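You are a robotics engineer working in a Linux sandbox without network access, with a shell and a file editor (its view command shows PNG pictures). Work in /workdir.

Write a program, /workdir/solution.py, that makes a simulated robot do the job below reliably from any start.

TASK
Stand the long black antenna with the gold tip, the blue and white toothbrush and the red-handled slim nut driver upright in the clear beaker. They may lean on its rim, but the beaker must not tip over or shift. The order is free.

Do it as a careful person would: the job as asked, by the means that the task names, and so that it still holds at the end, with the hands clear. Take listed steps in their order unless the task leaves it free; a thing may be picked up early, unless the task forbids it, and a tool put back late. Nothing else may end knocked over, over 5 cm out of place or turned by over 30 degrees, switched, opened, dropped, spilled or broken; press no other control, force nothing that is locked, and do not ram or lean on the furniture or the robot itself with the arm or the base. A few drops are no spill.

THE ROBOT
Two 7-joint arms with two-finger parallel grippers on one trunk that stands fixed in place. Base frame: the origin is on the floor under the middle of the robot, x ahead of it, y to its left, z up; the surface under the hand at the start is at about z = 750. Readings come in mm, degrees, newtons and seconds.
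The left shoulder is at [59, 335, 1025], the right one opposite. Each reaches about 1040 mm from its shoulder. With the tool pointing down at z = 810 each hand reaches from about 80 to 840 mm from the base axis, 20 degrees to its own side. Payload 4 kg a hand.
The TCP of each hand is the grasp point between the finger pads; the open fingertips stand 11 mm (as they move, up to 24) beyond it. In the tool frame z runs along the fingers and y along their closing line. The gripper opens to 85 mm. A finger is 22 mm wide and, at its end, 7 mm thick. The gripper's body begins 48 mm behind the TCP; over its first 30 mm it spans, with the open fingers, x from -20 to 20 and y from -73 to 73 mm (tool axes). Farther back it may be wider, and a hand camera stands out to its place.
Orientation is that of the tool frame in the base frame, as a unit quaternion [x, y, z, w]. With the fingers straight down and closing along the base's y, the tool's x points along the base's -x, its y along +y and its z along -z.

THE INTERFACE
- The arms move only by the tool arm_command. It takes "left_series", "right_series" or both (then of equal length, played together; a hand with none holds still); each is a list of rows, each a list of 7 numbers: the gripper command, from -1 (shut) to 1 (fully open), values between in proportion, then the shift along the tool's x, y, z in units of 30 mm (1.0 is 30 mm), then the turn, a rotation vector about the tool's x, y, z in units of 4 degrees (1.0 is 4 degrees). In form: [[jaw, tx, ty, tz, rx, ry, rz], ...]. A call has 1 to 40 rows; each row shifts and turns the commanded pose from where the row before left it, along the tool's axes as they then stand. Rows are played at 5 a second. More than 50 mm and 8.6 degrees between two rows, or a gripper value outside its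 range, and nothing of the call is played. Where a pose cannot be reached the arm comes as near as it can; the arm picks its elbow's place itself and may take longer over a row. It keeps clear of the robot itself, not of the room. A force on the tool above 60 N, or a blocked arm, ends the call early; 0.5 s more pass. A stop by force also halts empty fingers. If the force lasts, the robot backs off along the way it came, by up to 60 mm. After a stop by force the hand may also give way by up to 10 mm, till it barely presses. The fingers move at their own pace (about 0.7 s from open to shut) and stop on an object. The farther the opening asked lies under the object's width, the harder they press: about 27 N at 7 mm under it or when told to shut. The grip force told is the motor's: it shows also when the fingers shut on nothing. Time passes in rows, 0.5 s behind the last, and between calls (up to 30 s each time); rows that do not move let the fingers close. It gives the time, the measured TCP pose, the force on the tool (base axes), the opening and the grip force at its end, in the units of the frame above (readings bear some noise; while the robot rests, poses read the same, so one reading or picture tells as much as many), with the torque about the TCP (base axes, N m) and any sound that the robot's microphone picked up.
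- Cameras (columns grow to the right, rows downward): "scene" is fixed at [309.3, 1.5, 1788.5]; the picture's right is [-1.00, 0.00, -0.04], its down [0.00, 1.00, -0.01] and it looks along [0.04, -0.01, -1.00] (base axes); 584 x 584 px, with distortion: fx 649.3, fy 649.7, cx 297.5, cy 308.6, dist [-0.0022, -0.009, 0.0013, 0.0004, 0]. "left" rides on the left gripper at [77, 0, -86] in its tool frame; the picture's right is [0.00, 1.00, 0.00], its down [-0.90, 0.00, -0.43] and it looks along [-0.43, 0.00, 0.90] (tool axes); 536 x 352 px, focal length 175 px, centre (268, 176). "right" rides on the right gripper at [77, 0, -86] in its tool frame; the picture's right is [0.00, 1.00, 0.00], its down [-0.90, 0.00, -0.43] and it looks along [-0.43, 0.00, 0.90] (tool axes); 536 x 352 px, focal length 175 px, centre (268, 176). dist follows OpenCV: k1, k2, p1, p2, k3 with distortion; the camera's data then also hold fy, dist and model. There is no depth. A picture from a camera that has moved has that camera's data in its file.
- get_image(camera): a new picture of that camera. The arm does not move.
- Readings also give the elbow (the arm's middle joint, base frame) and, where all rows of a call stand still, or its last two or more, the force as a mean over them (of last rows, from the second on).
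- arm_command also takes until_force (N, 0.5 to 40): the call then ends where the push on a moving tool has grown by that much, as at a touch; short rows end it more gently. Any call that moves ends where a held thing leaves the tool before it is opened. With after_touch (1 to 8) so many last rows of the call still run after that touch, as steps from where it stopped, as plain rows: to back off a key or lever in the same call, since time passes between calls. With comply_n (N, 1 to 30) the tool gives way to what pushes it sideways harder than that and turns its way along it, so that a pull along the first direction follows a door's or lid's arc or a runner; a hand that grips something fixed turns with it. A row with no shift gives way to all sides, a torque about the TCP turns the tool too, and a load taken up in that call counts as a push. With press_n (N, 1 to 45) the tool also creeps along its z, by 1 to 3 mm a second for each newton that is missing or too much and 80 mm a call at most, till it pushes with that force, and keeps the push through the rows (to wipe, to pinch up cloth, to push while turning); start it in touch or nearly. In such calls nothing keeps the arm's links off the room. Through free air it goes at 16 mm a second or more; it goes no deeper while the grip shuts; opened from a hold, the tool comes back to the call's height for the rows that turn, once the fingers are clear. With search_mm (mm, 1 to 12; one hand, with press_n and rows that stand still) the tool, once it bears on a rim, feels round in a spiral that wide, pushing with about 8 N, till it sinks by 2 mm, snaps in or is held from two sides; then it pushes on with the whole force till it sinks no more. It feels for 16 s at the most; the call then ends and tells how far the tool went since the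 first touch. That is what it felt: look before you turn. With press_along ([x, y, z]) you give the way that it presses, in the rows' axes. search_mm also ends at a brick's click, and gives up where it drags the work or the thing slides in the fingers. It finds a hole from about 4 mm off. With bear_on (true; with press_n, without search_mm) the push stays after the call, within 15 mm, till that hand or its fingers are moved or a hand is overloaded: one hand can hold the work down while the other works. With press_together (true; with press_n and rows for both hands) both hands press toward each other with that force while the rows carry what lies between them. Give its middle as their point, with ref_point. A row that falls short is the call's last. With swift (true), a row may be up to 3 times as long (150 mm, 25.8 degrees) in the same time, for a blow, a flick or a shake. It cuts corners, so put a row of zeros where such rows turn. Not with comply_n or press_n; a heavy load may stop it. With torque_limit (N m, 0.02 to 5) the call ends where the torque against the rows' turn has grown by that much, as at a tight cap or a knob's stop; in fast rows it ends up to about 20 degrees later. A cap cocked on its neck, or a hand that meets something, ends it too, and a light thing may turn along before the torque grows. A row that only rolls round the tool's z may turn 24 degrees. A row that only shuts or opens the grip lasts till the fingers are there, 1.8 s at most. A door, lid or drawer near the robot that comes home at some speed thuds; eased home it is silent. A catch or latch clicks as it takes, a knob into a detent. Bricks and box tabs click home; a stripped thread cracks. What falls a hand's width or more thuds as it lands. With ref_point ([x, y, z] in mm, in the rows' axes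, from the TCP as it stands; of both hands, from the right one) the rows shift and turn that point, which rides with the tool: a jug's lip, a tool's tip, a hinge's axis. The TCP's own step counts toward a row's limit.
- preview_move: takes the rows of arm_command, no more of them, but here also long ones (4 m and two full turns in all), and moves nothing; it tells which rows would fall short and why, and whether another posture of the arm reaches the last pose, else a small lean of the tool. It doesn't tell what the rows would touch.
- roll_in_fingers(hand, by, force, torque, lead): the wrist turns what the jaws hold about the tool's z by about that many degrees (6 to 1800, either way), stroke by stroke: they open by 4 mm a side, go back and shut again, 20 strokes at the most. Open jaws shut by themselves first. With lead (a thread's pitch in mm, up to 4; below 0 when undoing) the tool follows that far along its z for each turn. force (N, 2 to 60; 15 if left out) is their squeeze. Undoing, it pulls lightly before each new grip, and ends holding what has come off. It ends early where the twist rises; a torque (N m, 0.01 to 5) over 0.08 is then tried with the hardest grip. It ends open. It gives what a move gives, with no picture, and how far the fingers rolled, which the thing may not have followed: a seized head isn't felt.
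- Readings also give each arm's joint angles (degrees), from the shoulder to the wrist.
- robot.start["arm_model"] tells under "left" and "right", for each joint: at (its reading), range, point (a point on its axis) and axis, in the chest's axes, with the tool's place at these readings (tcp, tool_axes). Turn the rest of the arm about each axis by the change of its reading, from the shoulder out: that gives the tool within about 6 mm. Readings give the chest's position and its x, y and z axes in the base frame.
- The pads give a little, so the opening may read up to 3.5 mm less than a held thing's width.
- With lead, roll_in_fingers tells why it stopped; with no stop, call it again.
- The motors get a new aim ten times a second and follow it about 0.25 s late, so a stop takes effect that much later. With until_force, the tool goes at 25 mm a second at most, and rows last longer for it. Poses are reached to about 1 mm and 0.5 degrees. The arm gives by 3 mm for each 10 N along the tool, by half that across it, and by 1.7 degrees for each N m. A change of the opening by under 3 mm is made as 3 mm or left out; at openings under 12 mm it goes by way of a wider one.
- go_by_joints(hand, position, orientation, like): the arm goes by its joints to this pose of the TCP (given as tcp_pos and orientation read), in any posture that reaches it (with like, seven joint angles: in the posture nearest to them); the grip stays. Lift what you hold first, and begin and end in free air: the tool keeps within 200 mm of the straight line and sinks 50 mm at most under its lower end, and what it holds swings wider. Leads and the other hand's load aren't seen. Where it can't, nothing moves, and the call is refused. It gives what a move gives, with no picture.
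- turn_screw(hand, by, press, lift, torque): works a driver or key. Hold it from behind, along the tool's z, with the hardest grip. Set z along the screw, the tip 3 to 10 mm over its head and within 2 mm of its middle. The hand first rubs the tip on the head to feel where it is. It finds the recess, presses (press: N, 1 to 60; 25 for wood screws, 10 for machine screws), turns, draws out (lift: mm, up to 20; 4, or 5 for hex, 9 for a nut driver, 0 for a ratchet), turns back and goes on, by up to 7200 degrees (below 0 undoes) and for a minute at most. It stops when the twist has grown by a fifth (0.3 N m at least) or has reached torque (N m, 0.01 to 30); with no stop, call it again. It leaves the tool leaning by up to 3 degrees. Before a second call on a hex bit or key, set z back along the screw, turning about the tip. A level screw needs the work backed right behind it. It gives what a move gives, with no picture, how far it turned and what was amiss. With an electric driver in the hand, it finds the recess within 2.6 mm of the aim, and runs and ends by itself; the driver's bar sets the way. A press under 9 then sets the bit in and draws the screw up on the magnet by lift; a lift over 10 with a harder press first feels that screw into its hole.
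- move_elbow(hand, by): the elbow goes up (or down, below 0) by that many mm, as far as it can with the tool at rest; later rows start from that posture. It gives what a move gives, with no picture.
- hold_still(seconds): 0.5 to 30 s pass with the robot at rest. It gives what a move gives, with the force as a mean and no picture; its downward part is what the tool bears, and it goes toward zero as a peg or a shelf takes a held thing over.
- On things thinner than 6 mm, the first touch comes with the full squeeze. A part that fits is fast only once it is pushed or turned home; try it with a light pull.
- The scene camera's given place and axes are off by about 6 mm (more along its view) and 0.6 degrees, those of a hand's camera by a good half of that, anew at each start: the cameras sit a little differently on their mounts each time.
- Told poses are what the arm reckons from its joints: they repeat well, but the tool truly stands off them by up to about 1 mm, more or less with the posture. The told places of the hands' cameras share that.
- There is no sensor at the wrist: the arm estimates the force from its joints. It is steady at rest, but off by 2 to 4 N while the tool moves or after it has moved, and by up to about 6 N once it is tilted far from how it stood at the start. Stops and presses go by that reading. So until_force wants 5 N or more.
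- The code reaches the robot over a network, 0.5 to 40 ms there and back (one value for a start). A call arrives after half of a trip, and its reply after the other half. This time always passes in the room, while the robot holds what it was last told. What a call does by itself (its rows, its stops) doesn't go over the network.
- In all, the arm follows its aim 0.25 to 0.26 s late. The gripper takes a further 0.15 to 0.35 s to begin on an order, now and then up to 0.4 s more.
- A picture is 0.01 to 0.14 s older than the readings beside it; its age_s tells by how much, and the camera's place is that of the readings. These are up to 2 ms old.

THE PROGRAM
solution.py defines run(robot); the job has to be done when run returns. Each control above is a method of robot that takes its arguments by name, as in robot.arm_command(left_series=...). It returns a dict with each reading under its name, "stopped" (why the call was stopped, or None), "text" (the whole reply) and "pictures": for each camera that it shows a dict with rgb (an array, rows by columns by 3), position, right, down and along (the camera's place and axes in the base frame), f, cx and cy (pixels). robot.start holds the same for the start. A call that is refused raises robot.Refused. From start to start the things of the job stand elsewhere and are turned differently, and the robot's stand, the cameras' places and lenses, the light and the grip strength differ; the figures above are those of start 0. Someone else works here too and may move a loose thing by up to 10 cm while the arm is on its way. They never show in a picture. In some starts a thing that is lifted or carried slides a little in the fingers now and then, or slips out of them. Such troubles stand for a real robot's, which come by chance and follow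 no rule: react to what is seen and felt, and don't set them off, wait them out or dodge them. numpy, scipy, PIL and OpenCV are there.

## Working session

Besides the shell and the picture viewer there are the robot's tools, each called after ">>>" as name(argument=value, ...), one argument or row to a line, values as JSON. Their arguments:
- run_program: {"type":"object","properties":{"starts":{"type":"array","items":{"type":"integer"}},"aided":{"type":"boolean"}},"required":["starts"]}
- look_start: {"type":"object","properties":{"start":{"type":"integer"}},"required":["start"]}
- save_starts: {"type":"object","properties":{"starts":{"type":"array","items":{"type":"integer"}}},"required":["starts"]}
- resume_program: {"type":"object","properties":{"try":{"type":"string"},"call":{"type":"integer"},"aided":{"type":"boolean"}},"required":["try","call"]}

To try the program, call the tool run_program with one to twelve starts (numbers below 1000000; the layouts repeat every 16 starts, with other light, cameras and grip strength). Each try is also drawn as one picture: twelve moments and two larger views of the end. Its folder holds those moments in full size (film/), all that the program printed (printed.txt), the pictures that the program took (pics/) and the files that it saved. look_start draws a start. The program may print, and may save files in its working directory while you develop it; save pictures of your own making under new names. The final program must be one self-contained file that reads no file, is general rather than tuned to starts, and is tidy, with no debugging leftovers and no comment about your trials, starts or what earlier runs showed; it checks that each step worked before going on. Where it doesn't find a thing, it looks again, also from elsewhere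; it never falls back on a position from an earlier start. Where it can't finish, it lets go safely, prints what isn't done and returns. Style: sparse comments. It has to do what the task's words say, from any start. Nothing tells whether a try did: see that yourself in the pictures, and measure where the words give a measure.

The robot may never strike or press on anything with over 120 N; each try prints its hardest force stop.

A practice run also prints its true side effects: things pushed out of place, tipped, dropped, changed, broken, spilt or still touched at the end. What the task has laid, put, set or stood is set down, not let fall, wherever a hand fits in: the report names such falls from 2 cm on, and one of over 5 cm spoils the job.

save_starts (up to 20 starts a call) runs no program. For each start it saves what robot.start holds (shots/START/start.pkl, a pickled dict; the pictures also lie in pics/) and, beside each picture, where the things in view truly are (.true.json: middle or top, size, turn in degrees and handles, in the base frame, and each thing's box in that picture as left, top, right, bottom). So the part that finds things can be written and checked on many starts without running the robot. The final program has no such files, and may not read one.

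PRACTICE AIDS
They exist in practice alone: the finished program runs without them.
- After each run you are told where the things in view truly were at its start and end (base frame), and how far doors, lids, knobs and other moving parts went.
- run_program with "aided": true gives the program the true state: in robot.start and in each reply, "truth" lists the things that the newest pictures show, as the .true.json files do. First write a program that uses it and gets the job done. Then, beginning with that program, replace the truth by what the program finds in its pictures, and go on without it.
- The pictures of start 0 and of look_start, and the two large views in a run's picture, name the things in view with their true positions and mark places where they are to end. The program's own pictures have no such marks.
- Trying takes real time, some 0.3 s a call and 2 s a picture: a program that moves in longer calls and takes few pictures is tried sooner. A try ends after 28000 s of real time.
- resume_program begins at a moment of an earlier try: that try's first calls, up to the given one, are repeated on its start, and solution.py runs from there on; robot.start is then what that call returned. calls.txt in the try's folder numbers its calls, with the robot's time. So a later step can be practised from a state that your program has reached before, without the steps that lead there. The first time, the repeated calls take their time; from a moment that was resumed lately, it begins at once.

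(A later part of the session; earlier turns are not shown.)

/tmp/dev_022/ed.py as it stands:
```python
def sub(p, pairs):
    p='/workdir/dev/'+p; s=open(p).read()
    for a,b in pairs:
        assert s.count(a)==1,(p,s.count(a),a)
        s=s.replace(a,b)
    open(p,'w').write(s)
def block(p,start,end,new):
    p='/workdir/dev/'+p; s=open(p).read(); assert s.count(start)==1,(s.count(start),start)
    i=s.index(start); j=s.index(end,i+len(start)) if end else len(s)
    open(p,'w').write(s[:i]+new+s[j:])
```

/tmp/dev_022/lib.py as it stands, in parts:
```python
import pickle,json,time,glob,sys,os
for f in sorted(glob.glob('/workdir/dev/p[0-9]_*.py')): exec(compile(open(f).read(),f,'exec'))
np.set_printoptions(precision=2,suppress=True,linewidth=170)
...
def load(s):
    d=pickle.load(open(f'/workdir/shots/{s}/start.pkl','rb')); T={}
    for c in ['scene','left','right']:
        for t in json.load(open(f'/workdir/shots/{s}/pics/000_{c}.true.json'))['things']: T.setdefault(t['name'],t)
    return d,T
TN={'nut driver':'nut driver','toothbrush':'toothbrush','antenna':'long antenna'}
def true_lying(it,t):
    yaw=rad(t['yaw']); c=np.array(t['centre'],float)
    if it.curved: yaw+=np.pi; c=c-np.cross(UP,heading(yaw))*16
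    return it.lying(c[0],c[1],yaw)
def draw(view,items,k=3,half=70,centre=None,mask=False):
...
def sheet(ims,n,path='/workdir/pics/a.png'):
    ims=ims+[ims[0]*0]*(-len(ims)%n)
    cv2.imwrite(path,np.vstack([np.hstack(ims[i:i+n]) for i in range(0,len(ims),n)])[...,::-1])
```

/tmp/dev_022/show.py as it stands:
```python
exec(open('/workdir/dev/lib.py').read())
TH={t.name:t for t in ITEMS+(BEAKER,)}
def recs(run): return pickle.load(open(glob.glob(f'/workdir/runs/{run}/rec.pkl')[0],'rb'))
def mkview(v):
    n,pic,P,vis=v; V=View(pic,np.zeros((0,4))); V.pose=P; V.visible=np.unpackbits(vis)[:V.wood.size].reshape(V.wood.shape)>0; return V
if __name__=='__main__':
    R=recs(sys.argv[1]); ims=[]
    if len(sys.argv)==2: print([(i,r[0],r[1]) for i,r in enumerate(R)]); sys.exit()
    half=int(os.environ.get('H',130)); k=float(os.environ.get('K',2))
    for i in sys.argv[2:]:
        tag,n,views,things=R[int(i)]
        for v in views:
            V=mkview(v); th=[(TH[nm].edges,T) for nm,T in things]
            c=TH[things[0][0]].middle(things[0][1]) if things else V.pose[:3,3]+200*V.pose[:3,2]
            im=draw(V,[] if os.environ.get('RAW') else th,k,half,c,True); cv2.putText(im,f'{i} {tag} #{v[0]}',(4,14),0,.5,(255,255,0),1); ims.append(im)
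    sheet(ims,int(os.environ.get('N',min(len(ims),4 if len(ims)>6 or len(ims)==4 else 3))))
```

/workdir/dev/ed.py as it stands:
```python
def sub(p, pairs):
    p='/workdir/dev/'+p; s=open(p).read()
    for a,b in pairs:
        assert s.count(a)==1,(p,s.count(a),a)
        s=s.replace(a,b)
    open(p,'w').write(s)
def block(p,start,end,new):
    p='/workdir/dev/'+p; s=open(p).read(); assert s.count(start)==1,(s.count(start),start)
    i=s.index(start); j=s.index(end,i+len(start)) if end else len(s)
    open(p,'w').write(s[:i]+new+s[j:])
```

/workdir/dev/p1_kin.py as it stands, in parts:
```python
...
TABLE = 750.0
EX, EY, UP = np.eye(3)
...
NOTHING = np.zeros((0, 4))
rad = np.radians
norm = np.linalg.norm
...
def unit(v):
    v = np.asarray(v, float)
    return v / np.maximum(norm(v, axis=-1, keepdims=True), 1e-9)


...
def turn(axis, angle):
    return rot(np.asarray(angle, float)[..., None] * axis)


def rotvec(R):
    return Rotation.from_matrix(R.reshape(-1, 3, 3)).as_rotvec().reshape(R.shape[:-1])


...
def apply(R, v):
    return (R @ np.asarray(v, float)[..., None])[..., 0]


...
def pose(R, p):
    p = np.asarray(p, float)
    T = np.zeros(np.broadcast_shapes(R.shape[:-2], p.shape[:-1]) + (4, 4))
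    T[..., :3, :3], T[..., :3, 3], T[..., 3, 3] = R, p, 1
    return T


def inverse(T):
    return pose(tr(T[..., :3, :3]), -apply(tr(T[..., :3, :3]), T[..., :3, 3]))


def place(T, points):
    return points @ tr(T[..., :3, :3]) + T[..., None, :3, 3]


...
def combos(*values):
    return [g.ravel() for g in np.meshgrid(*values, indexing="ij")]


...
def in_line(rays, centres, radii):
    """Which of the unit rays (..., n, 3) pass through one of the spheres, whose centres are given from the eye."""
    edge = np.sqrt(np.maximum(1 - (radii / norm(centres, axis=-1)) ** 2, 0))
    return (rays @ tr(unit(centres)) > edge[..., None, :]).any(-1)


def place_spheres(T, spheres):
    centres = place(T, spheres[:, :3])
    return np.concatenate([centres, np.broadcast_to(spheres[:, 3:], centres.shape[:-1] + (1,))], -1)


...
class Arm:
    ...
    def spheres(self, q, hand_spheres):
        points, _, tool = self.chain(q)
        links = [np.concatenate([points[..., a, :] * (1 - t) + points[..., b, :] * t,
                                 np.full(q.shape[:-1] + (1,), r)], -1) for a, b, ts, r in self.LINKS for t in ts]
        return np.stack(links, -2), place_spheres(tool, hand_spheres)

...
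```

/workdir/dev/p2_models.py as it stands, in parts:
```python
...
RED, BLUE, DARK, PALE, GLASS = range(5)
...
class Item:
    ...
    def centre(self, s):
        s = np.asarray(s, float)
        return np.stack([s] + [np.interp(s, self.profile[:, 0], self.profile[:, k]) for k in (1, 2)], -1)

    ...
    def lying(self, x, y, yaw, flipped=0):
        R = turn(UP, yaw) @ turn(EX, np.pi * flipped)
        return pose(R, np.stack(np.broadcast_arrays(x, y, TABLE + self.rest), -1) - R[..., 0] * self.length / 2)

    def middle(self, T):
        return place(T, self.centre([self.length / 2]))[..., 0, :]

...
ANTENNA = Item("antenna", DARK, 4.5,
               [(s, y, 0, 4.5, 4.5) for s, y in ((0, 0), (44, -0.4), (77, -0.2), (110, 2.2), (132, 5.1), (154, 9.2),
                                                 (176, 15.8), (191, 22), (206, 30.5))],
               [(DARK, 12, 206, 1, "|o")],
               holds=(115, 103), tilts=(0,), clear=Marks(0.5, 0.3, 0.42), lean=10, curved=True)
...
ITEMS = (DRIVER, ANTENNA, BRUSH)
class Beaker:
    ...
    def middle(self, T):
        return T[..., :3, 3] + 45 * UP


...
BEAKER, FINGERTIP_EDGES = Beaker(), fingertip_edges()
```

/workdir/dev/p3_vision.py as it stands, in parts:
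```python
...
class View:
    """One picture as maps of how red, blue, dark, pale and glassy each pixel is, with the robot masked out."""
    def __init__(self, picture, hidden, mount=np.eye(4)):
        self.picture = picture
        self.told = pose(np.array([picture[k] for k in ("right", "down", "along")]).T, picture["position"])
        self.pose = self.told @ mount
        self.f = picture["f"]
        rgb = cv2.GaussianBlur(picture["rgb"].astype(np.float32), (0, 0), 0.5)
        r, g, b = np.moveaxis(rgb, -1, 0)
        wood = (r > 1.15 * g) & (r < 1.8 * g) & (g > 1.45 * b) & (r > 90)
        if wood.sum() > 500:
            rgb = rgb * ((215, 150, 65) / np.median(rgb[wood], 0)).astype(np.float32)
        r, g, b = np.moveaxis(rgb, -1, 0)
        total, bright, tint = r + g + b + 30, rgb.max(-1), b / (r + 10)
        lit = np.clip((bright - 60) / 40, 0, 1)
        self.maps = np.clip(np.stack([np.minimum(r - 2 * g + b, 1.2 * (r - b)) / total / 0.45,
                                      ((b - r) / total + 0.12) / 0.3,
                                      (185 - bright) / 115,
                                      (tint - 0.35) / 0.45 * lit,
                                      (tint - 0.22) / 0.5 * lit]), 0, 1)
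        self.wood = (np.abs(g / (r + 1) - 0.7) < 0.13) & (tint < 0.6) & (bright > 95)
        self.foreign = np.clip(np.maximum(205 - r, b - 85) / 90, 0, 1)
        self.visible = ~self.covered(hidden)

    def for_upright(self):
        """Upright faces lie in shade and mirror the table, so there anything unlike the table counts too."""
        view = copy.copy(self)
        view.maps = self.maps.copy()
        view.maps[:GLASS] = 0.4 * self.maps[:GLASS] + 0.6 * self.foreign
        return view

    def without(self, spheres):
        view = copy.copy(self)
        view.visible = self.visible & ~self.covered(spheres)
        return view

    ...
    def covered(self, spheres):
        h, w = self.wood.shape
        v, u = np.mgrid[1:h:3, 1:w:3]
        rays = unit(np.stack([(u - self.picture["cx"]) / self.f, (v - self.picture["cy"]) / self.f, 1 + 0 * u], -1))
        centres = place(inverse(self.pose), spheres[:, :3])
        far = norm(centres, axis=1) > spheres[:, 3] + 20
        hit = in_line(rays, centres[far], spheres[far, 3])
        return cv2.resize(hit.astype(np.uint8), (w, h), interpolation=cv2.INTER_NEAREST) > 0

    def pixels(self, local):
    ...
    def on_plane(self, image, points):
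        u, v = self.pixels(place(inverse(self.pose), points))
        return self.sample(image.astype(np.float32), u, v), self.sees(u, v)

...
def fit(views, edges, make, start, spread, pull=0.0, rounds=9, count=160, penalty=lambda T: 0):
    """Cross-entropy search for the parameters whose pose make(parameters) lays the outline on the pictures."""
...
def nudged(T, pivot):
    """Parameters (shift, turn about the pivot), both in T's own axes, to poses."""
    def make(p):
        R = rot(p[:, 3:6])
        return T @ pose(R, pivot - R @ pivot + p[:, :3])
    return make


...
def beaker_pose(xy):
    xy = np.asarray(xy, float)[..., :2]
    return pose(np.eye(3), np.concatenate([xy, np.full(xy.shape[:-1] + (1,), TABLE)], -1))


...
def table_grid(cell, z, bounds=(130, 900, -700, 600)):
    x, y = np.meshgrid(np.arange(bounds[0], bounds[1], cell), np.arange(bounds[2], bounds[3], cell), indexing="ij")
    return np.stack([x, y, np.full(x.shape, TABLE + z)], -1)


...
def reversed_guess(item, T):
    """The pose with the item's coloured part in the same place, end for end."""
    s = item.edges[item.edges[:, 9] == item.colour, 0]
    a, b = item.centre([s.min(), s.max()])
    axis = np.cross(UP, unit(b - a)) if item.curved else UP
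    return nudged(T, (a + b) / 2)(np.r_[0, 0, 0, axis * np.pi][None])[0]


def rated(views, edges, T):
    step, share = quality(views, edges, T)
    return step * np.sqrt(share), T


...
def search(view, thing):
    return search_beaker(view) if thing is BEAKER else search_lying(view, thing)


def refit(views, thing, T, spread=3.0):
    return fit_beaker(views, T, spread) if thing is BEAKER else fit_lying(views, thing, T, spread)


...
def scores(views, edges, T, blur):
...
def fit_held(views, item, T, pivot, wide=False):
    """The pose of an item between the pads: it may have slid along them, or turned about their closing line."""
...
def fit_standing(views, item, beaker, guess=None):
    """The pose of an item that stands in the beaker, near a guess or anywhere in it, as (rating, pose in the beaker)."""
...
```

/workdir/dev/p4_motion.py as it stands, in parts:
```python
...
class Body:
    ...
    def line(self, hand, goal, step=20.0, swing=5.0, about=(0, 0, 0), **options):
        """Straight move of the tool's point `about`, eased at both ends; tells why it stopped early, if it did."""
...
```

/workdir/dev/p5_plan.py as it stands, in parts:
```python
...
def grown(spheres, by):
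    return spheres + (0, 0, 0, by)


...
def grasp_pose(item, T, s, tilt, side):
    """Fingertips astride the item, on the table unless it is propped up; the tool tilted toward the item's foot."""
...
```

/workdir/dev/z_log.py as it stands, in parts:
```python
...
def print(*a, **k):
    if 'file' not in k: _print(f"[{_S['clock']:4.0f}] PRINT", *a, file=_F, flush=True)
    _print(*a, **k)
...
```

>>> save_starts(
  starts=[5000,5001,5002,5003,5004,5005,5006,5007,5008,5009,5010,5011,5012,5013,5014,5015,5016,5017,5018,5019],
)

```text
shots/5000: start.pkl, pics/000_scene.true.json, pics/000_right.true.json, pics/000_left.true.json
shots/5001: start.pkl, pics/000_scene.true.json, pics/000_right.true.json, pics/000_left.true.json
shots/5002: start.pkl, pics/000_scene.true.json, pics/000_right.true.json, pics/000_left.true.json
shots/5003: start.pkl, pics/000_scene.true.json, pics/000_right.true.json, pics/000_left.true.json
shots/5004: start.pkl, pics/000_scene.true.json, pics/000_right.true.json, pics/000_left.true.json
shots/5005: start.pkl, pics/000_scene.true.json, pics/000_right.true.json, pics/000_left.true.json
shots/5006: start.pkl, pics/000_scene.true.json, pics/000_right.true.json, pics/000_left.true.json
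shots/5007: start.pkl, pics/000_scene.true.json, pics/000_right.true.json, pics/000_left.true.json
shots/5008: start.pkl, pics/000_scene.true.json, pics/000_right.true.json, pics/000_left.true.json
shots/5009: start.pkl, pics/000_scene.true.json, pics/000_right.true.json, pics/000_left.true.json
shots/5010: start.pkl, pics/000_scene.true.json, pics/000_right.true.json, pics/000_left.true.json
shots/5011: start.pkl, pics/000_scene.true.json, pics/000_right.true.json, pics/000_left.true.json
shots/5012: start.pkl, pics/000_scene.true.json, pics/000_right.true.json, pics/000_left.true.json
shots/5013: start.pkl, pics/000_scene.true.json, pics/000_right.true.json, pics/000_left.true.json
shots/5014: start.pkl, pics/000_scene.true.json, pics/000_right.true.json, pics/000_left.true.json
shots/5015: start.pkl, pics/000_scene.true.json, pics/000_right.true.json, pics/000_left.true.json
shots/5016: start.pkl, pics/000_scene.true.json, pics/000_right.true.json, pics/000_left.true.json
shots/5017: start.pkl, pics/000_scene.true.json, pics/000_right.true.json, pics/000_left.true.json
shots/5018: start.pkl, pics/000_scene.true.json, pics/000_right.true.json, pics/000_left.true.json
shots/5019: start.pkl, pics/000_scene.true.json, pics/000_right.true.json, pics/000_left.true.json
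```

>>> save_starts(
  starts=[5020,5021,5022,5023,5024,5025,5026,5027,5028,5029,5030,5031,5032,5033,5034,5035,5036,5037,5038,5039],
)

```text
shots/5020: start.pkl, pics/000_scene.true.json, pics/000_right.true.json, pics/000_left.true.json
shots/5021: start.pkl, pics/000_scene.true.json, pics/000_right.true.json, pics/000_left.true.json
shots/5022: start.pkl, pics/000_scene.true.json, pics/000_right.true.json, pics/000_left.true.json
shots/5023: start.pkl, pics/000_scene.true.json, pics/000_right.true.json, pics/000_left.true.json
shots/5024: start.pkl, pics/000_scene.true.json, pics/000_right.true.json, pics/000_left.true.json
shots/5025: start.pkl, pics/000_scene.true.json, pics/000_right.true.json, pics/000_left.true.json
shots/5026: start.pkl, pics/000_scene.true.json, pics/000_right.true.json, pics/000_left.true.json
shots/5027: start.pkl, pics/000_scene.true.json, pics/000_right.true.json, pics/000_left.true.json
shots/5028: start.pkl, pics/000_scene.true.json, pics/000_right.true.json, pics/000_left.true.json
shots/5029: start.pkl, pics/000_scene.true.json, pics/000_right.true.json, pics/000_left.true.json
shots/5030: start.pkl, pics/000_scene.true.json, pics/000_right.true.json, pics/000_left.true.json
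shots/5031: start.pkl, pics/000_scene.true.json, pics/000_right.true.json, pics/000_left.true.json
shots/5032: start.pkl, pics/000_scene.true.json, pics/000_right.true.json, pics/000_left.true.json
shots/5033: start.pkl, pics/000_scene.true.json, pics/000_right.true.json, pics/000_left.true.json
shots/5034: start.pkl, pics/000_scene.true.json, pics/000_right.true.json, pics/000_left.true.json
shots/5035: start.pkl, pics/000_scene.true.json, pics/000_right.true.json, pics/000_left.true.json
shots/5036: start.pkl, pics/000_scene.true.json, pics/000_right.true.json, pics/000_left.true.json
shots/5037: start.pkl, pics/000_scene.true.json, pics/000_right.true.json, pics/000_left.true.json
shots/5038: start.pkl, pics/000_scene.true.json, pics/000_right.true.json, pics/000_left.true.json
shots/5039: start.pkl, pics/000_scene.true.json, pics/000_right.true.json, pics/000_left.true.json
```

>>> save_starts(
  starts=[5040,5041,5042,5043,5044,5045,5046,5047,5048,5049,5050,5051,5052,5053,5054,5055,5056,5057,5058,5059],
)

```text
shots/5040: start.pkl, pics/000_scene.true.json, pics/000_right.true.json, pics/000_left.true.json
shots/5041: start.pkl, pics/000_scene.true.json, pics/000_right.true.json, pics/000_left.true.json
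shots/5042: start.pkl, pics/000_scene.true.json, pics/000_right.true.json, pics/000_left.true.json
shots/5043: start.pkl, pics/000_scene.true.json, pics/000_right.true.json, pics/000_left.true.json
shots/5044: start.pkl, pics/000_scene.true.json, pics/000_right.true.json, pics/000_left.true.json
shots/5045: start.pkl, pics/000_scene.true.json, pics/000_right.true.json, pics/000_left.true.json
shots/5046: start.pkl, pics/000_scene.true.json, pics/000_right.true.json, pics/000_left.true.json
shots/5047: start.pkl, pics/000_scene.true.json, pics/000_right.true.json, pics/000_left.true.json
shots/5048: start.pkl, pics/000_scene.true.json, pics/000_right.true.json, pics/000_left.true.json
shots/5049: start.pkl, pics/000_scene.true.json, pics/000_right.true.json, pics/000_left.true.json
shots/5050: start.pkl, pics/000_scene.true.json, pics/000_right.true.json, pics/000_left.true.json
shots/5051: start.pkl, pics/000_scene.true.json, pics/000_right.true.json, pics/000_left.true.json
shots/5052: start.pkl, pics/000_scene.true.json, pics/000_right.true.json, pics/000_left.true.json
shots/5053: start.pkl, pics/000_scene.true.json, pics/000_right.true.json, pics/000_left.true.json
shots/5054: start.pkl, pics/000_scene.true.json, pics/000_right.true.json, pics/000_left.true.json
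shots/5055: start.pkl, pics/000_scene.true.json, pics/000_right.true.json, pics/000_left.true.json
shots/5056: start.pkl, pics/000_scene.true.json, pics/000_right.true.json, pics/000_left.true.json
shots/5057: start.pkl, pics/000_scene.true.json, pics/000_right.true.json, pics/000_left.true.json
shots/5058: start.pkl, pics/000_scene.true.json, pics/000_right.true.json, pics/000_left.true.json
shots/5059: start.pkl, pics/000_scene.true.json, pics/000_right.true.json, pics/000_left.true.json
```

>>> save_starts(
  starts=[5060,5061,5062,5063,5064,5065,5066,5067,5068,5069,5070,5071,5072,5073,5074,5075,5076,5077,5078,5079],
)

```text
shots/5060: start.pkl, pics/000_scene.true.json, pics/000_right.true.json, pics/000_left.true.json
shots/5061: start.pkl, pics/000_scene.true.json, pics/000_right.true.json, pics/000_left.true.json
shots/5062: start.pkl, pics/000_scene.true.json, pics/000_right.true.json, pics/000_left.true.json
shots/5063: start.pkl, pics/000_scene.true.json, pics/000_right.true.json, pics/000_left.true.json
shots/5064: start.pkl, pics/000_scene.true.json, pics/000_right.true.json, pics/000_left.true.json
shots/5065: start.pkl, pics/000_scene.true.json, pics/000_right.true.json, pics/000_left.true.json
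shots/5066: start.pkl, pics/000_scene.true.json, pics/000_right.true.json, pics/000_left.true.json
shots/5067: start.pkl, pics/000_scene.true.json, pics/000_right.true.json, pics/000_left.true.json
shots/5068: start.pkl, pics/000_scene.true.json, pics/000_right.true.json, pics/000_left.true.json
shots/5069: start.pkl, pics/000_scene.true.json, pics/000_right.true.json, pics/000_left.true.json
shots/5070: start.pkl, pics/000_scene.true.json, pics/000_right.true.json, pics/000_left.true.json
shots/5071: start.pkl, pics/000_scene.true.json, pics/000_right.true.json, pics/000_left.true.json
shots/5072: start.pkl, pics/000_scene.true.json, pics/000_right.true.json, pics/000_left.true.json
shots/5073: start.pkl, pics/000_scene.true.json, pics/000_right.true.json, pics/000_left.true.json
shots/5074: start.pkl, pics/000_scene.true.json, pics/000_right.true.json, pics/000_left.true.json
shots/5075: start.pkl, pics/000_scene.true.json, pics/000_right.true.json, pics/000_left.true.json
shots/5076: start.pkl, pics/000_scene.true.json, pics/000_right.true.json, pics/000_left.true.json
shots/5077: start.pkl, pics/000_scene.true.json, pics/000_right.true.json, pics/000_left.true.json
shots/5078: start.pkl, pics/000_scene.true.json, pics/000_right.true.json, pics/000_left.true.json
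shots/5079: start.pkl, pics/000_scene.true.json, pics/000_right.true.json, pics/000_left.true.json
```

```bash
cd /workdir && cat > /tmp/m3.py <<'E'
exec(open('/workdir/dev/lib.py').read())
rows=[]
for s in sorted(int(x) for x in os.listdir('/workdir/shots')):
    d,T=load(s)
    for c in ('scene','left','right'):
        p=d['pictures'][c]; V=View(p,NOTHING); rgb=p['rgb'].astype(np.float32)
        g=table_grid(8,0,(300,620,-250,300))
        ch=[V.on_plane(rgb[...,k].copy(),g) for k in range(3)]; ok=ch[0][1]
        px=np.stack([a[0][ok] for a in ch],1); px=px[px.max(1)>0.6*np.quantile(px.max(1),.8)]
        m=np.median(px,0); gr=rgb[...,1]
        noise=np.median(np.abs(gr-cv2.blur(gr,(3,3))))*1.5
        sharp=np.quantile(np.abs(cv2.Laplacian(cv2.GaussianBlur(gr,(0,0),.5),-1)),.998)/m[1]
        rows.append((s,c,*m,m[0]/m[1],m[1]/m[2],noise,sharp))
A=np.array([r[2:] for r in rows]); print(len(A))
for k,n in enumerate('r g b r/g g/b noise sharp'.split()):
    o=np.argsort(A[:,k]); print(n,np.quantile(A[:,k],[.05,.5,.95]),'low',[(rows[i][0],rows[i][1][0],round(float(A[i,k]),2)) for i in o[:5]],'high',[(rows[i][0],rows[i][1][0],round(float(A[i,k]),2)) for i in o[-5:]])
E
OMP_NUM_THREADS=1 python /tmp/m3.py
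```

```text
336
r [199.39 231.56 254.44] low [(11, 'r', 167.92), (4, 'l', 169.52), (118, 'l', 181.67), (5061, 'r', 182.37), (5058, 'l', 183.08)] high [(5070, 'l', 254.72), (5037, 's', 254.73), (5000, 'r', 254.76), (220, 's', 254.78), (4, 's', 254.78)]
g [141.34 166.45 202.7 ] low [(11, 'r', 115.47), (4, 'l', 117.48), (5042, 's', 125.29), (5058, 'l', 126.12), (5061, 'r', 126.83)] high [(5067, 'l', 215.76), (5071, 'r', 217.83), (50, 'l', 221.38), (5040, 'r', 224.37), (5079, 'l', 242.18)]
b [ 60.64  76.65 100.75] low [(11, 'r', 47.47), (4, 'l', 47.57), (5061, 'r', 51.24), (5058, 'l', 51.66), (5042, 's', 53.8)] high [(5016, 'r', 109.31), (5048, 'l', 112.41), (5071, 'r', 114.31), (5067, 'l', 118.08), (5079, 'l', 129.58)]
r/g [1.24 1.39 1.47] low [(5079, 'l', 1.05), (5040, 'r', 1.14), (50, 'l', 1.15), (5071, 'r', 1.17), (5067, 'l', 1.18)] high [(5024, 'r', 1.51), (10, 'l', 1.52), (5077, 's', 1.53), (11, 's', 1.53), (5057, 'l', 1.58)]
g/b [1.91 2.18 2.45] low [(5048, 'l', 1.8), (5019, 's', 1.82), (5067, 'l', 1.83), (101, 's', 1.85), (5059, 's', 1.85)] high [(152, 's', 2.49), (5028, 's', 2.5), (5042, 'l', 2.51), (5042, 'r', 2.55), (5022, 'r', 2.56)]
noise [0.83 1.33 2.17] low [(254, 's', 0.67), (5067, 's', 0.67), (5020, 'r', 0.83), (33, 'l', 0.83), (5056, 's', 0.83)] high [(5015, 'l', 2.5), (5044, 'r', 2.5), (5011, 'l', 2.5), (5058, 'r', 2.5), (67, 'l', 2.67)]
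sharp [0.28 0.54 1.09] low [(5049, 'l', 0.19), (5020, 'r', 0.21), (5063, 'r', 0.22), (33, 'l', 0.23), (5016, 'l', 0.23)] high [(5006, 'r', 1.23), (118, 'r', 1.23), (67, 'l', 1.24), (5058, 'r', 1.26), (5024, 'l', 1.39)]
```

```bash
cd /workdir && python - <<'E'
import cv2,numpy as np
fs=['shots/5079/pics/000_left.png','shots/5040/pics/000_right.png','shots/5049/pics/000_left.png','runs/025_start317/pics/000_right.png']
ims=[cv2.imread(f) for f in fs]
cv2.imwrite('pics/a.png',np.vstack([np.hstack(ims[:2]),np.hstack(ims[2:])]))
E
```

```text
(no output)
```

View /workdir/pics/a.png

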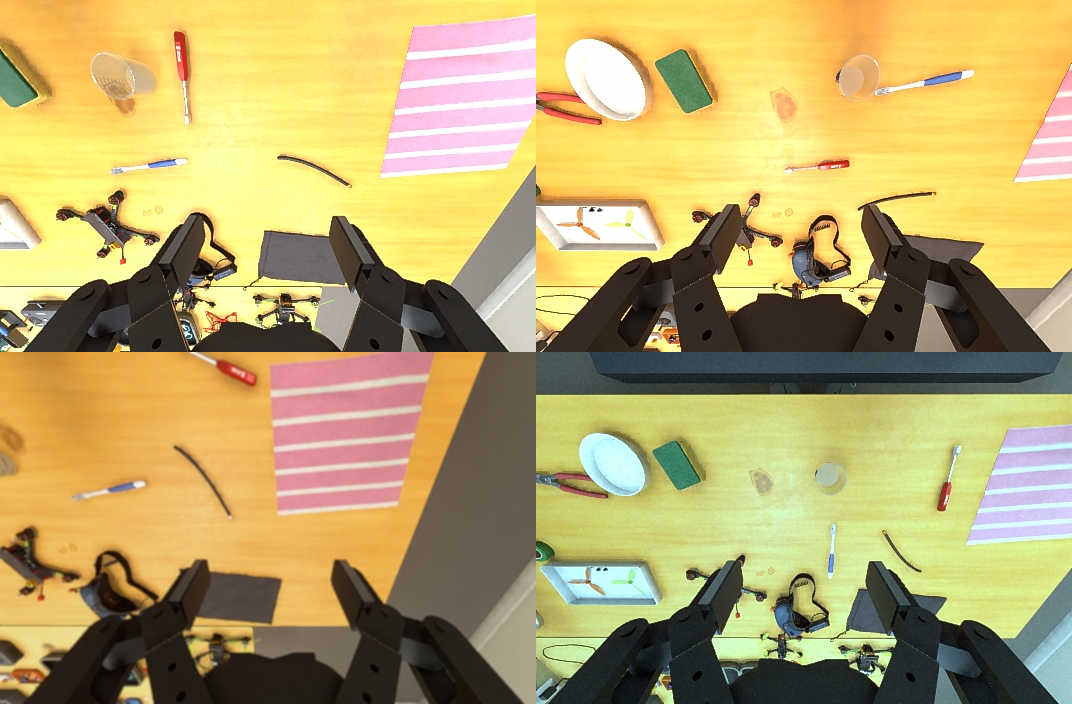

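```bash
cd /workdir && rm -rf /tmp/dev_025 && cp -r dev /tmp/dev_025 && python - <<'E'
exec(open('dev/ed.py').read())
sub('dev/p3_vision.py',[
('''        rgb = cv2.GaussianBlur(picture["rgb"].astype(np.float32), (0, 0), 0.5)
        r, g, b = np.moveaxis(rgb, -1, 0)
        wood = (r > 1.15 * g) & (r < 1.8 * g) & (g > 1.45 * b) & (r > 90)
        if wood.sum() > 500:
            rgb = rgb * ((215, 150, 65) / np.median(rgb[wood], 0)).astype(np.float32)
        r, g, b = np.moveaxis(rgb, -1, 0)
''','''        v, u = np.mgrid[1:picture["rgb"].shape[0]:3, 1:picture["rgb"].shape[1]:3]
        self.rays = unit(np.stack([(u - picture["cx"]) / self.f, (v - picture["cy"]) / self.f, 1 + 0 * u], -1))
        rgb = self.balanced(cv2.GaussianBlur(picture["rgb"].astype(np.float32), (0, 0), 0.5))
        r, g, b = np.moveaxis(rgb, -1, 0)
'''),
('''    def for_upright(self):
        """Upright faces lie in shade and mirror the table, so there anything unlike the table counts too."""
        view = copy.copy(self)
        view.maps = self.maps.copy()
        view.maps[:GLASS] = 0.4 * self.maps[:GLASS] + 0.6 * self.foreign
''','''    def balanced(self, rgb):
        """The picture with clipped red restored, scaled so that the bare table has the same colour in every camera."""
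        r, g, b = np.moveaxis(rgb, -1, 0)
        r += np.clip((r - 240) / 10, 0, 1) * np.maximum(0, g + 0.75 * (g - b) - r)
        eye, rays = self.pose[:3, 3], self.rays @ self.pose[:3, :3].T
        ahead = eye[0] + rays[..., 0] * (TABLE - eye[2]) / np.minimum(rays[..., 2], -1e-3)
        yellowish = (r > 0.8 * g) & (r < 2.2 * g) & (np.minimum(r, g) > 1.25 * b) & (r > 80)
        wood = rgb[1::3, 1::3][yellowish[1::3, 1::3] & (ahead > 230) & (ahead < 900)]
        return rgb * ((215, 150, 65) / np.median(wood, 0)).astype(np.float32) if len(wood) > 50 else rgb

    def for_upright(self):
        """Upright faces lie in shade and mirror the table, so there anything unlike the table counts too."""
        view = copy.copy(self)
        view.maps = self.maps.copy()
        view.maps[BLUE:GLASS] = 0.4 * self.maps[BLUE:GLASS] + 0.6 * self.foreign
'''),
('''        h, w = self.wood.shape
        v, u = np.mgrid[1:h:3, 1:w:3]
        rays = unit(np.stack([(u - self.picture["cx"]) / self.f, (v - self.picture["cy"]) / self.f, 1 + 0 * u], -1))
        centres = place(inverse(self.pose), spheres[:, :3])
        far = norm(centres, axis=1) > spheres[:, 3] + 20
        hit = in_line(rays, centres[far], spheres[far, 3])
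        return cv2.resize(hit.astype(np.uint8), (w, h), interpolation=cv2.INTER_NEAREST) > 0
''','''        centres = place(inverse(self.pose), spheres[:, :3])
        far = norm(centres, axis=1) > spheres[:, 3] + 20
        hit = in_line(self.rays, centres[far], spheres[far, 3])
        return cv2.resize(hit.astype(np.uint8), self.wood.shape[::-1], interpolation=cv2.INTER_NEAREST) > 0
''')])
E
cat > /tmp/m4.py <<'E'
import glob,sys
src=open('/workdir/dev/lib.py').read().replace('/workdir/dev/p',sys.argv[1]+'/p'); exec(src)
for s,c in [(5079,'left'),(5040,'right'),(50,'left'),(5071,'right'),(5067,'left'),(5048,'left'),(5037,'scene'),(4,'scene'),(11,'right'),(4,'left'),(5020,'right'),(5063,'right'),(0,'left'),(1,'right')]:
    d,T=load(s); V=View(d['pictures'][c],NOTHING); out=[]
    for th in ITEMS+(BEAKER,):
        t=T.get(TN.get(th.name,'beaker'))
        if not t: out.append('      -        '); continue
        P=beaker_pose(t['centre']) if th is BEAKER else true_lying(th,t)
        G=[P] if th is not ANTENNA else [P,reversed_guess(th,P)]
        q,P=max((rated([V],th.edges,refit([V],th,refit([V],th,g,8),3)) for g in G),key=lambda f:f[0])
        false=max([r for r,X in search(V,th) if norm(th.middle(X)-th.middle(P))>40]+[0])
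        out.append(f"{th.name[:3]} {q:.2f}/{false:.2f}  ")
    g=table_grid(8,0,(300,620,-250,300)); w,ok=V.on_plane(V.wood,g)
    print(s,c[0],''.join(out),'wood %.2f'%w[ok].mean())
E
export OMP_NUM_THREADS=1; (python /tmp/m4.py /tmp/dev_025 > /tmp/a.txt & python /tmp/m4.py /workdir/dev > /tmp/b.txt; wait); paste -d'\n' /tmp/a.txt /tmp/b.txt
```

```text
5079 l nut 0.59/0.14  ant 0.80/0.58  too 0.62/0.00  bea 0.74/0.34   wood 0.30
5079 l nut 0.59/0.14  ant 0.80/0.58  too 0.62/0.00  bea 0.74/0.34   wood 0.30
5040 r nut 0.51/0.32  ant 0.76/0.00  too 0.60/0.21  bea 0.68/0.31   wood 0.93
5040 r nut 0.51/0.32  ant 0.76/0.00  too 0.60/0.21  bea 0.68/0.31   wood 0.93
50 l nut 0.52/0.16  ant 0.58/0.32  too 0.54/0.21  bea 0.43/0.25   wood 0.97
50 l nut 0.52/0.16  ant 0.58/0.32  too 0.54/0.21  bea 0.43/0.25   wood 0.97
5071 r nut 0.55/0.27  ant 0.66/0.42  too 0.48/0.00  bea 0.62/0.38   wood 0.93
5071 r nut 0.55/0.27  ant 0.66/0.42  too 0.48/0.00  bea 0.62/0.38   wood 0.93
5067 l nut 0.58/0.09  ant 0.81/0.54  too 0.47/0.16  bea 0.34/0.36   wood 0.97
5067 l nut 0.58/0.09  ant 0.81/0.54  too 0.47/0.16  bea 0.34/0.36   wood 0.97
5048 l nut 0.47/0.08  ant 0.70/0.22  too 0.45/0.14  bea 0.28/0.31   wood 0.99
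5048 l nut 0.47/0.08  ant 0.70/0.22  too 0.45/0.14  bea 0.28/0.31   wood 0.99
5037 s nut 0.61/0.30  ant 0.77/0.36  too 0.51/0.16  bea 0.39/0.36   wood 0.99
5037 s nut 0.61/0.30  ant 0.77/0.36  too 0.51/0.16  bea 0.39/0.36   wood 0.99
4 s nut 0.63/0.07  ant 0.84/0.00  too 0.60/0.00  bea 0.53/0.21   wood 0.96
4 s nut 0.63/0.07  ant 0.84/0.00  too 0.60/0.00  bea 0.53/0.21   wood 0.96
11 r nut 0.58/0.15  ant 0.87/0.55  too 0.75/0.00  bea 0.50/0.31   wood 0.96
11 r nut 0.58/0.15  ant 0.87/0.55  too 0.75/0.00  bea 0.50/0.31   wood 0.96
4 l nut 0.54/0.19  ant 0.69/0.47  too 0.65/0.18  bea 0.43/0.26   wood 0.98
4 l nut 0.54/0.19  ant 0.69/0.47  too 0.65/0.18  bea 0.43/0.26   wood 0.98
5020 r nut 0.34/0.29  ant 0.54/0.00  too 0.45/0.07  bea 0.46/0.35   wood 0.98
5020 r nut 0.34/0.29  ant 0.54/0.00  too 0.45/0.07  bea 0.46/0.35   wood 0.98
5063 r nut 0.49/0.27  ant 0.58/0.20  too 0.50/0.00  bea 0.47/0.38   wood 0.98
5063 r nut 0.49/0.27  ant 0.58/0.20  too 0.50/0.00  bea 0.47/0.38   wood 0.98
0 l nut 0.53/0.14  ant 0.73/0.13  too 0.66/0.46  bea 0.66/0.39   wood 0.97
0 l nut 0.53/0.14  ant 0.73/0.13  too 0.66/0.46  bea 0.66/0.39   wood 0.97
1 r nut 0.30/0.34  ant 0.86/0.37  too 0.65/0.10  bea 0.63/0.44   wood 0.98
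1 r nut 0.30/0.34  ant 0.86/0.37  too 0.65/0.10  bea 0.63/0.44   wood 0.98Traceback (most recent call last):
  File "<stdin>", line 2, in <module>
  File "<string>", line 2, in sub
FileNotFoundError: [Errno 2] No such file or directory: '/workdir/dev/dev/p3_vision.py'
```

```bash
cd /workdir && python - <<'E'
exec(open('dev/ed.py').read())
sub('p3_vision.py',[
('''        rgb = cv2.GaussianBlur(picture["rgb"].astype(np.float32), (0, 0), 0.5)
        r, g, b = np.moveaxis(rgb, -1, 0)
        wood = (r > 1.15 * g) & (r < 1.8 * g) & (g > 1.45 * b) & (r > 90)
        if wood.sum() > 500:
            rgb = rgb * ((215, 150, 65) / np.median(rgb[wood], 0)).astype(np.float32)
        r, g, b = np.moveaxis(rgb, -1, 0)
''','''        v, u = np.mgrid[1:picture["rgb"].shape[0]:3, 1:picture["rgb"].shape[1]:3]
        self.rays = unit(np.stack([(u - picture["cx"]) / self.f, (v - picture["cy"]) / self.f, 1 + 0 * u], -1))
        rgb = self.balanced(cv2.GaussianBlur(picture["rgb"].astype(np.float32), (0, 0), 0.5))
        r, g, b = np.moveaxis(rgb, -1, 0)
'''),
('''    def for_upright(self):
        """Upright faces lie in shade and mirror the table, so there anything unlike the table counts too."""
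        view = copy.copy(self)
        view.maps = self.maps.copy()
        view.maps[:GLASS] = 0.4 * self.maps[:GLASS] + 0.6 * self.foreign
''','''    def balanced(self, rgb):
        """The picture with clipped red restored, scaled so that the bare table has the same colour in every camera."""
        r, g, b = np.moveaxis(rgb, -1, 0)
        r += np.clip((r - 240) / 10, 0, 1) * np.maximum(0, g + 0.75 * (g - b) - r)
        eye, rays = self.pose[:3, 3], self.rays @ self.pose[:3, :3].T
        ahead = eye[0] + rays[..., 0] * (TABLE - eye[2]) / np.minimum(rays[..., 2], -1e-3)
        yellowish = (r > 0.8 * g) & (r < 2.2 * g) & (np.minimum(r, g) > 1.25 * b) & (r > 80)
        wood = rgb[1::3, 1::3][yellowish[1::3, 1::3] & (ahead > 230) & (ahead < 900)]
        return rgb * ((215, 150, 65) / np.median(wood, 0)).astype(np.float32) if len(wood) > 50 else rgb

    def for_upright(self):
        """Upright faces lie in shade and mirror the table, so there anything unlike the table counts too."""
        view = copy.copy(self)
        view.maps = self.maps.copy()
        view.maps[BLUE:GLASS] = 0.4 * self.maps[BLUE:GLASS] + 0.6 * self.foreign
'''),
('''        h, w = self.wood.shape
        v, u = np.mgrid[1:h:3, 1:w:3]
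        rays = unit(np.stack([(u - self.picture["cx"]) / self.f, (v - self.picture["cy"]) / self.f, 1 + 0 * u], -1))
        centres = place(inverse(self.pose), spheres[:, :3])
        far = norm(centres, axis=1) > spheres[:, 3] + 20
        hit = in_line(rays, centres[far], spheres[far, 3])
        return cv2.resize(hit.astype(np.uint8), (w, h), interpolation=cv2.INTER_NEAREST) > 0
''','''        centres = place(inverse(self.pose), spheres[:, :3])
        far = norm(centres, axis=1) > spheres[:, 3] + 20
        hit = in_line(self.rays, centres[far], spheres[far, 3])
        return cv2.resize(hit.astype(np.uint8), self.wood.shape[::-1], interpolation=cv2.INTER_NEAREST) > 0
''')])
E
export OMP_NUM_THREADS=1; python /tmp/m4.py /workdir/dev > /tmp/b.txt; paste -d'|' <(cut -c1-90 /tmp/a.txt) <(cut -c7-90 /tmp/b.txt)
```

```text
5079 l nut 0.59/0.14  ant 0.80/0.58  too 0.62/0.00  bea 0.74/0.34   wood 0.30| nut 0.56/0.12  ant 0.84/0.00  too 0.62/0.00  bea 0.76/0.34   wood 0.96
5040 r nut 0.51/0.32  ant 0.76/0.00  too 0.60/0.21  bea 0.68/0.31   wood 0.93| nut 0.49/0.26  ant 0.79/0.00  too 0.67/0.00  bea 0.72/0.37   wood 0.97
50 l nut 0.52/0.16  ant 0.58/0.32  too 0.54/0.21  bea 0.43/0.25   wood 0.97|ut 0.49/0.12  ant 0.70/0.45  too 0.61/0.00  bea 0.48/0.28   wood 0.97
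5071 r nut 0.55/0.27  ant 0.66/0.42  too 0.48/0.00  bea 0.62/0.38   wood 0.93| nut 0.54/0.24  ant 0.74/0.47  too 0.54/0.00  bea 0.67/0.40   wood 0.93
5067 l nut 0.58/0.09  ant 0.81/0.54  too 0.47/0.16  bea 0.34/0.36   wood 0.97| nut 0.53/0.07  ant 0.84/0.57  too 0.49/0.19  bea 0.37/0.37   wood 0.97
5048 l nut 0.47/0.08  ant 0.70/0.22  too 0.45/0.14  bea 0.28/0.31   wood 0.99| nut 0.47/0.07  ant 0.74/0.22  too 0.46/0.15  bea 0.30/0.33   wood 0.99
5037 s nut 0.61/0.30  ant 0.77/0.36  too 0.51/0.16  bea 0.39/0.36   wood 0.99| nut 0.60/0.31  ant 0.83/0.49  too 0.57/0.25  bea 0.44/0.36   wood 0.98
4 s nut 0.63/0.07  ant 0.84/0.00  too 0.60/0.00  bea 0.53/0.21   wood 0.96|t 0.66/0.06  ant 0.81/0.00  too 0.66/0.00  bea 0.60/0.21   wood 0.96
11 r nut 0.58/0.15  ant 0.87/0.55  too 0.75/0.00  bea 0.50/0.31   wood 0.96|ut 0.58/0.15  ant 0.87/0.56  too 0.75/0.00  bea 0.51/0.31   wood 0.96
4 l nut 0.54/0.19  ant 0.69/0.47  too 0.65/0.18  bea 0.43/0.26   wood 0.98|t 0.54/0.19  ant 0.70/0.47  too 0.66/0.16  bea 0.44/0.26   wood 0.98
5020 r nut 0.34/0.29  ant 0.54/0.00  too 0.45/0.07  bea 0.46/0.35   wood 0.98| nut 0.34/0.28  ant 0.54/0.00  too 0.44/0.07  bea 0.46/0.35   wood 0.98
5063 r nut 0.49/0.27  ant 0.58/0.20  too 0.50/0.00  bea 0.47/0.38   wood 0.98| nut 0.49/0.27  ant 0.59/0.20  too 0.50/0.00  bea 0.47/0.38   wood 0.98
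0 l nut 0.53/0.14  ant 0.73/0.13  too 0.66/0.46  bea 0.66/0.39   wood 0.97|t 0.53/0.14  ant 0.73/0.12  too 0.66/0.46  bea 0.66/0.39   wood 0.97
1 r nut 0.30/0.34  ant 0.86/0.37  too 0.65/0.10  bea 0.63/0.44   wood 0.98|t 0.30/0.34  ant 0.86/0.37  too 0.65/0.10  bea 0.63/0.43   wood 0.98
```

```bash
cd /workdir && python - <<'E'
exec(open('dev/ed.py').read())
block('p3_vision.py','def fit_held(','def fit_standing(','''def fit_held(views, item, tool, hold, wide=False):
    """The pose of an item between the pads: it may have slid along them, or turned about their closing line."""
    guesses = [hold]
    if wide:
        s, depth, pitch = combos(np.arange(6, item.length, 7), np.arange(-45, 21, 5), rad(np.arange(-90, 91, 3)))
        R = turn(EY, pitch) @ hold[:3, :3]
        tries = pose(R, depth[:, None] * UP - apply(R, item.centre(s)))
        guesses += list(tries[np.argsort(-scores(views, item.edges, tool @ tries, 2.0))[:40:8]])
    found, spread = [], (3, 0.1, 1.5, 0.15 if item.curved else 0.01, 0.04, 0.002)
    for guess in guesses:
        make = nudged(tool @ guess, item.centre(place(inverse(guess), 15 * UP[None])[0, 0]))
        found.append(rated(views, item.edges, fit(views, item.edges, make, np.zeros(6), spread, 0.004, 12, 240)))
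    return max(found, key=lambda f: f[0])


''')
E
sed -n '/^def fit_held/,/^def fit_standing/p' dev/p3_vision.py | head -20; grep -n "def fingertip" -A8 dev/p1_kin.py
cat > /tmp/m5.py <<'E'
__name__='x'
exec(open('/workdir/dev/show.py').read())
def nominal(item,T):
    L=item.lying(0,0,0.0); return inverse(grasp_pose(item,L,item.best_hold,0.0,1))@L
if len(sys.argv)==1 or sys.argv[1]=='a':
  ims=[]
  for run,ns in (('025_start321',(72,97,112,204,206,222,224,227)),('025_start317',(354,))):
    R=recs(run)
    for n in ns:
        tag,_,views,things=[r for r in R if r[0]=='held' and r[1]==n][0]
        item,T=TH[things[0][0]],things[0][1]
        if n in(97,112): continue
        V=mkview(views[0]).for_upright(); hold=nominal(item,T)
        if item.curved and 0: pass
        tool=T@inverse(hold); t=time.time()
        q0,_=fit_held([V],item,tool,hold); q,P=fit_held([V],item,tool,hold,True); h=inverse(tool)@P
        print(run,n,'narrow %.2f wide %.2f'%(q0,q),'cross',place(inverse(h),15*UP[None])[0],'pitch',np.degrees(rotvec(inverse(hold)[:3,:3]@h[:3,:3])),'foot',P[:3,3],'%.1fs'%(time.time()-t))
        im=draw(V,[(item.edges,P)],1.7,90,item.middle(T),True); cv2.putText(im,f'#{n} {q:.2f}',(4,14),0,.5,(255,255,0),1); ims.append(im)
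  sheet(ims,4)
else:
  for run in sorted(glob.glob('/workdir/runs/025_*')):
    R=recs(run.split('/')[-1]); last=None; out=[]
    for tag,n,views,things in R:
        if tag=='held' and things[0][0]!=last:
            last=things[0][0]; item,T=TH[last],things[0][1]; V=mkview(views[0]).for_upright(); hold=nominal(item,T); tool=T@inverse(hold)
            q0,P=fit_held([V],item,tool,hold); qf,_=fit_held([V.without(grown(place_spheres(P,item.spheres),3))],item,tool,hold,True)
            out.append(f'{last[:3]} {q0:.2f}/{qf:.2f}')
    print(run[-3:],'  '.join(out),flush=True)
E
export OMP_NUM_THREADS=1; (python /tmp/m5.py a > /tmp/a.txt & python /tmp/m5.py b > /tmp/b.txt; wait); cat /tmp/a.txt /tmp/b.txt
```

```text
def fit_held(views, item, tool, hold, wide=False):
    """The pose of an item between the pads: it may have slid along them, or turned about their closing line."""
    guesses = [hold]
    if wide:
        s, depth, pitch = combos(np.arange(6, item.length, 7), np.arange(-45, 21, 5), rad(np.arange(-90, 91, 3)))
        R = turn(EY, pitch) @ hold[:3, :3]
        tries = pose(R, depth[:, None] * UP - apply(R, item.centre(s)))
        guesses += list(tries[np.argsort(-scores(views, item.edges, tool @ tries, 2.0))[:40:8]])
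    found, spread = [], (3, 0.1, 1.5, 0.15 if item.curved else 0.01, 0.04, 0.002)
    for guess in guesses:
        make = nudged(tool @ guess, item.centre(place(inverse(guess), 15 * UP[None])[0, 0]))
        found.append(rated(views, item.edges, fit(views, item.edges, make, np.zeros(6), spread, 0.004, 12, 240)))
    return max(found, key=lambda f: f[0])


def fit_standing(views, item, beaker, guess=None):
130:def fingertip(opening):
131-    return 57.5 * np.sin(finger_swing(opening) + np.arctan2(44, 37)) - 33.0
132-
133-
134-def gripper_spheres(opening):
135-    """The gripper as spheres in the tool frame; the first eight are the fingers' ends."""
136-    a, tip, y = finger_swing(opening), fingertip(opening), opening / 2
137-    knuckle = np.array([30.6 + 31.5 * np.cos(a) + 3.8 * np.sin(a), -83.5 + 31.5 * np.sin(a) - 3.8 * np.cos(a)])
138-    pin = np.array([y + 25.5, tip - 51])
025_start321 72 narrow 0.14 wide 0.54 cross [110.01  -0.03 -32.4 ] pitch [  0.04 -19.49   0.02] foot [418.68  62.51 856.24] 0.7s
025_start321 204 narrow 0.55 wide 0.55 cross [116.23  -0.01   0.48] pitch [ 0.01 -0.23 -0.  ] foot [418.08  52.35 856.56] 0.6s
025_start321 206 narrow 0.01 wide 0.52 cross [134.83  -0.   -30.66] pitch [ 0.   -3.09  0.01] foot [415.38  -4.44 825.4 ] 0.6s
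025_start321 222 narrow 0.36 wide 0.53 cross [112.95  -0.02 -14.95] pitch [ 0.06 -9.95  0.  ] foot [440.22  50.66 858.75] 0.6s
025_start321 224 narrow 0.39 wide 0.50 cross [116.83  -0.01 -10.22] pitch [ 0.03 -6.97  0.  ] foot [401.69 -30.89 843.55] 0.6s
025_start321 227 narrow 0.46 wide 0.50 cross [116.15  -0.01  -5.93] pitch [ 0.07 -4.68 -0.03] foot [402.5  -28.85 801.59] 0.6s
025_start317 354 narrow 0.02 wide 0.50 cross [153.16   9.96   3.81] pitch [ 13.42 -17.65   1.78] foot [377.8   68.62 828.08] 1.0s
316 nut 0.54/0.13  ant 0.66/0.18  too 0.47/0.08
317 nut 0.47/0.09  ant 0.02/0.55  too 0.42/0.14
318 nut 0.44/0.11  ant 0.64/0.19  too 0.23/0.07
319 nut 0.47/0.15  ant 0.66/0.24  too 0.29/0.09
320 ant 0.63/0.17  too 0.40/0.10  nut 0.45/0.10
321 nut 0.14/0.35  ant 0.67/0.29  too 0.26/0.17
322 nut 0.39/0.12  ant 0.74/0.24  too 0.40/0.13
323 nut 0.58/0.15  ant 0.77/0.22  too 0.49/0.15
324 nut 0.44/0.12  ant 0.35/0.23  too 0.34/0.18
325 nut 0.44/0.13  ant 0.67/0.34  too 0.29/0.09
326 nut 0.42/0.09  ant 0.64/0.23  too 0.35/0.15
327 nut 0.60/0.15  ant 0.58/0.29  too 0.49/0.18
```

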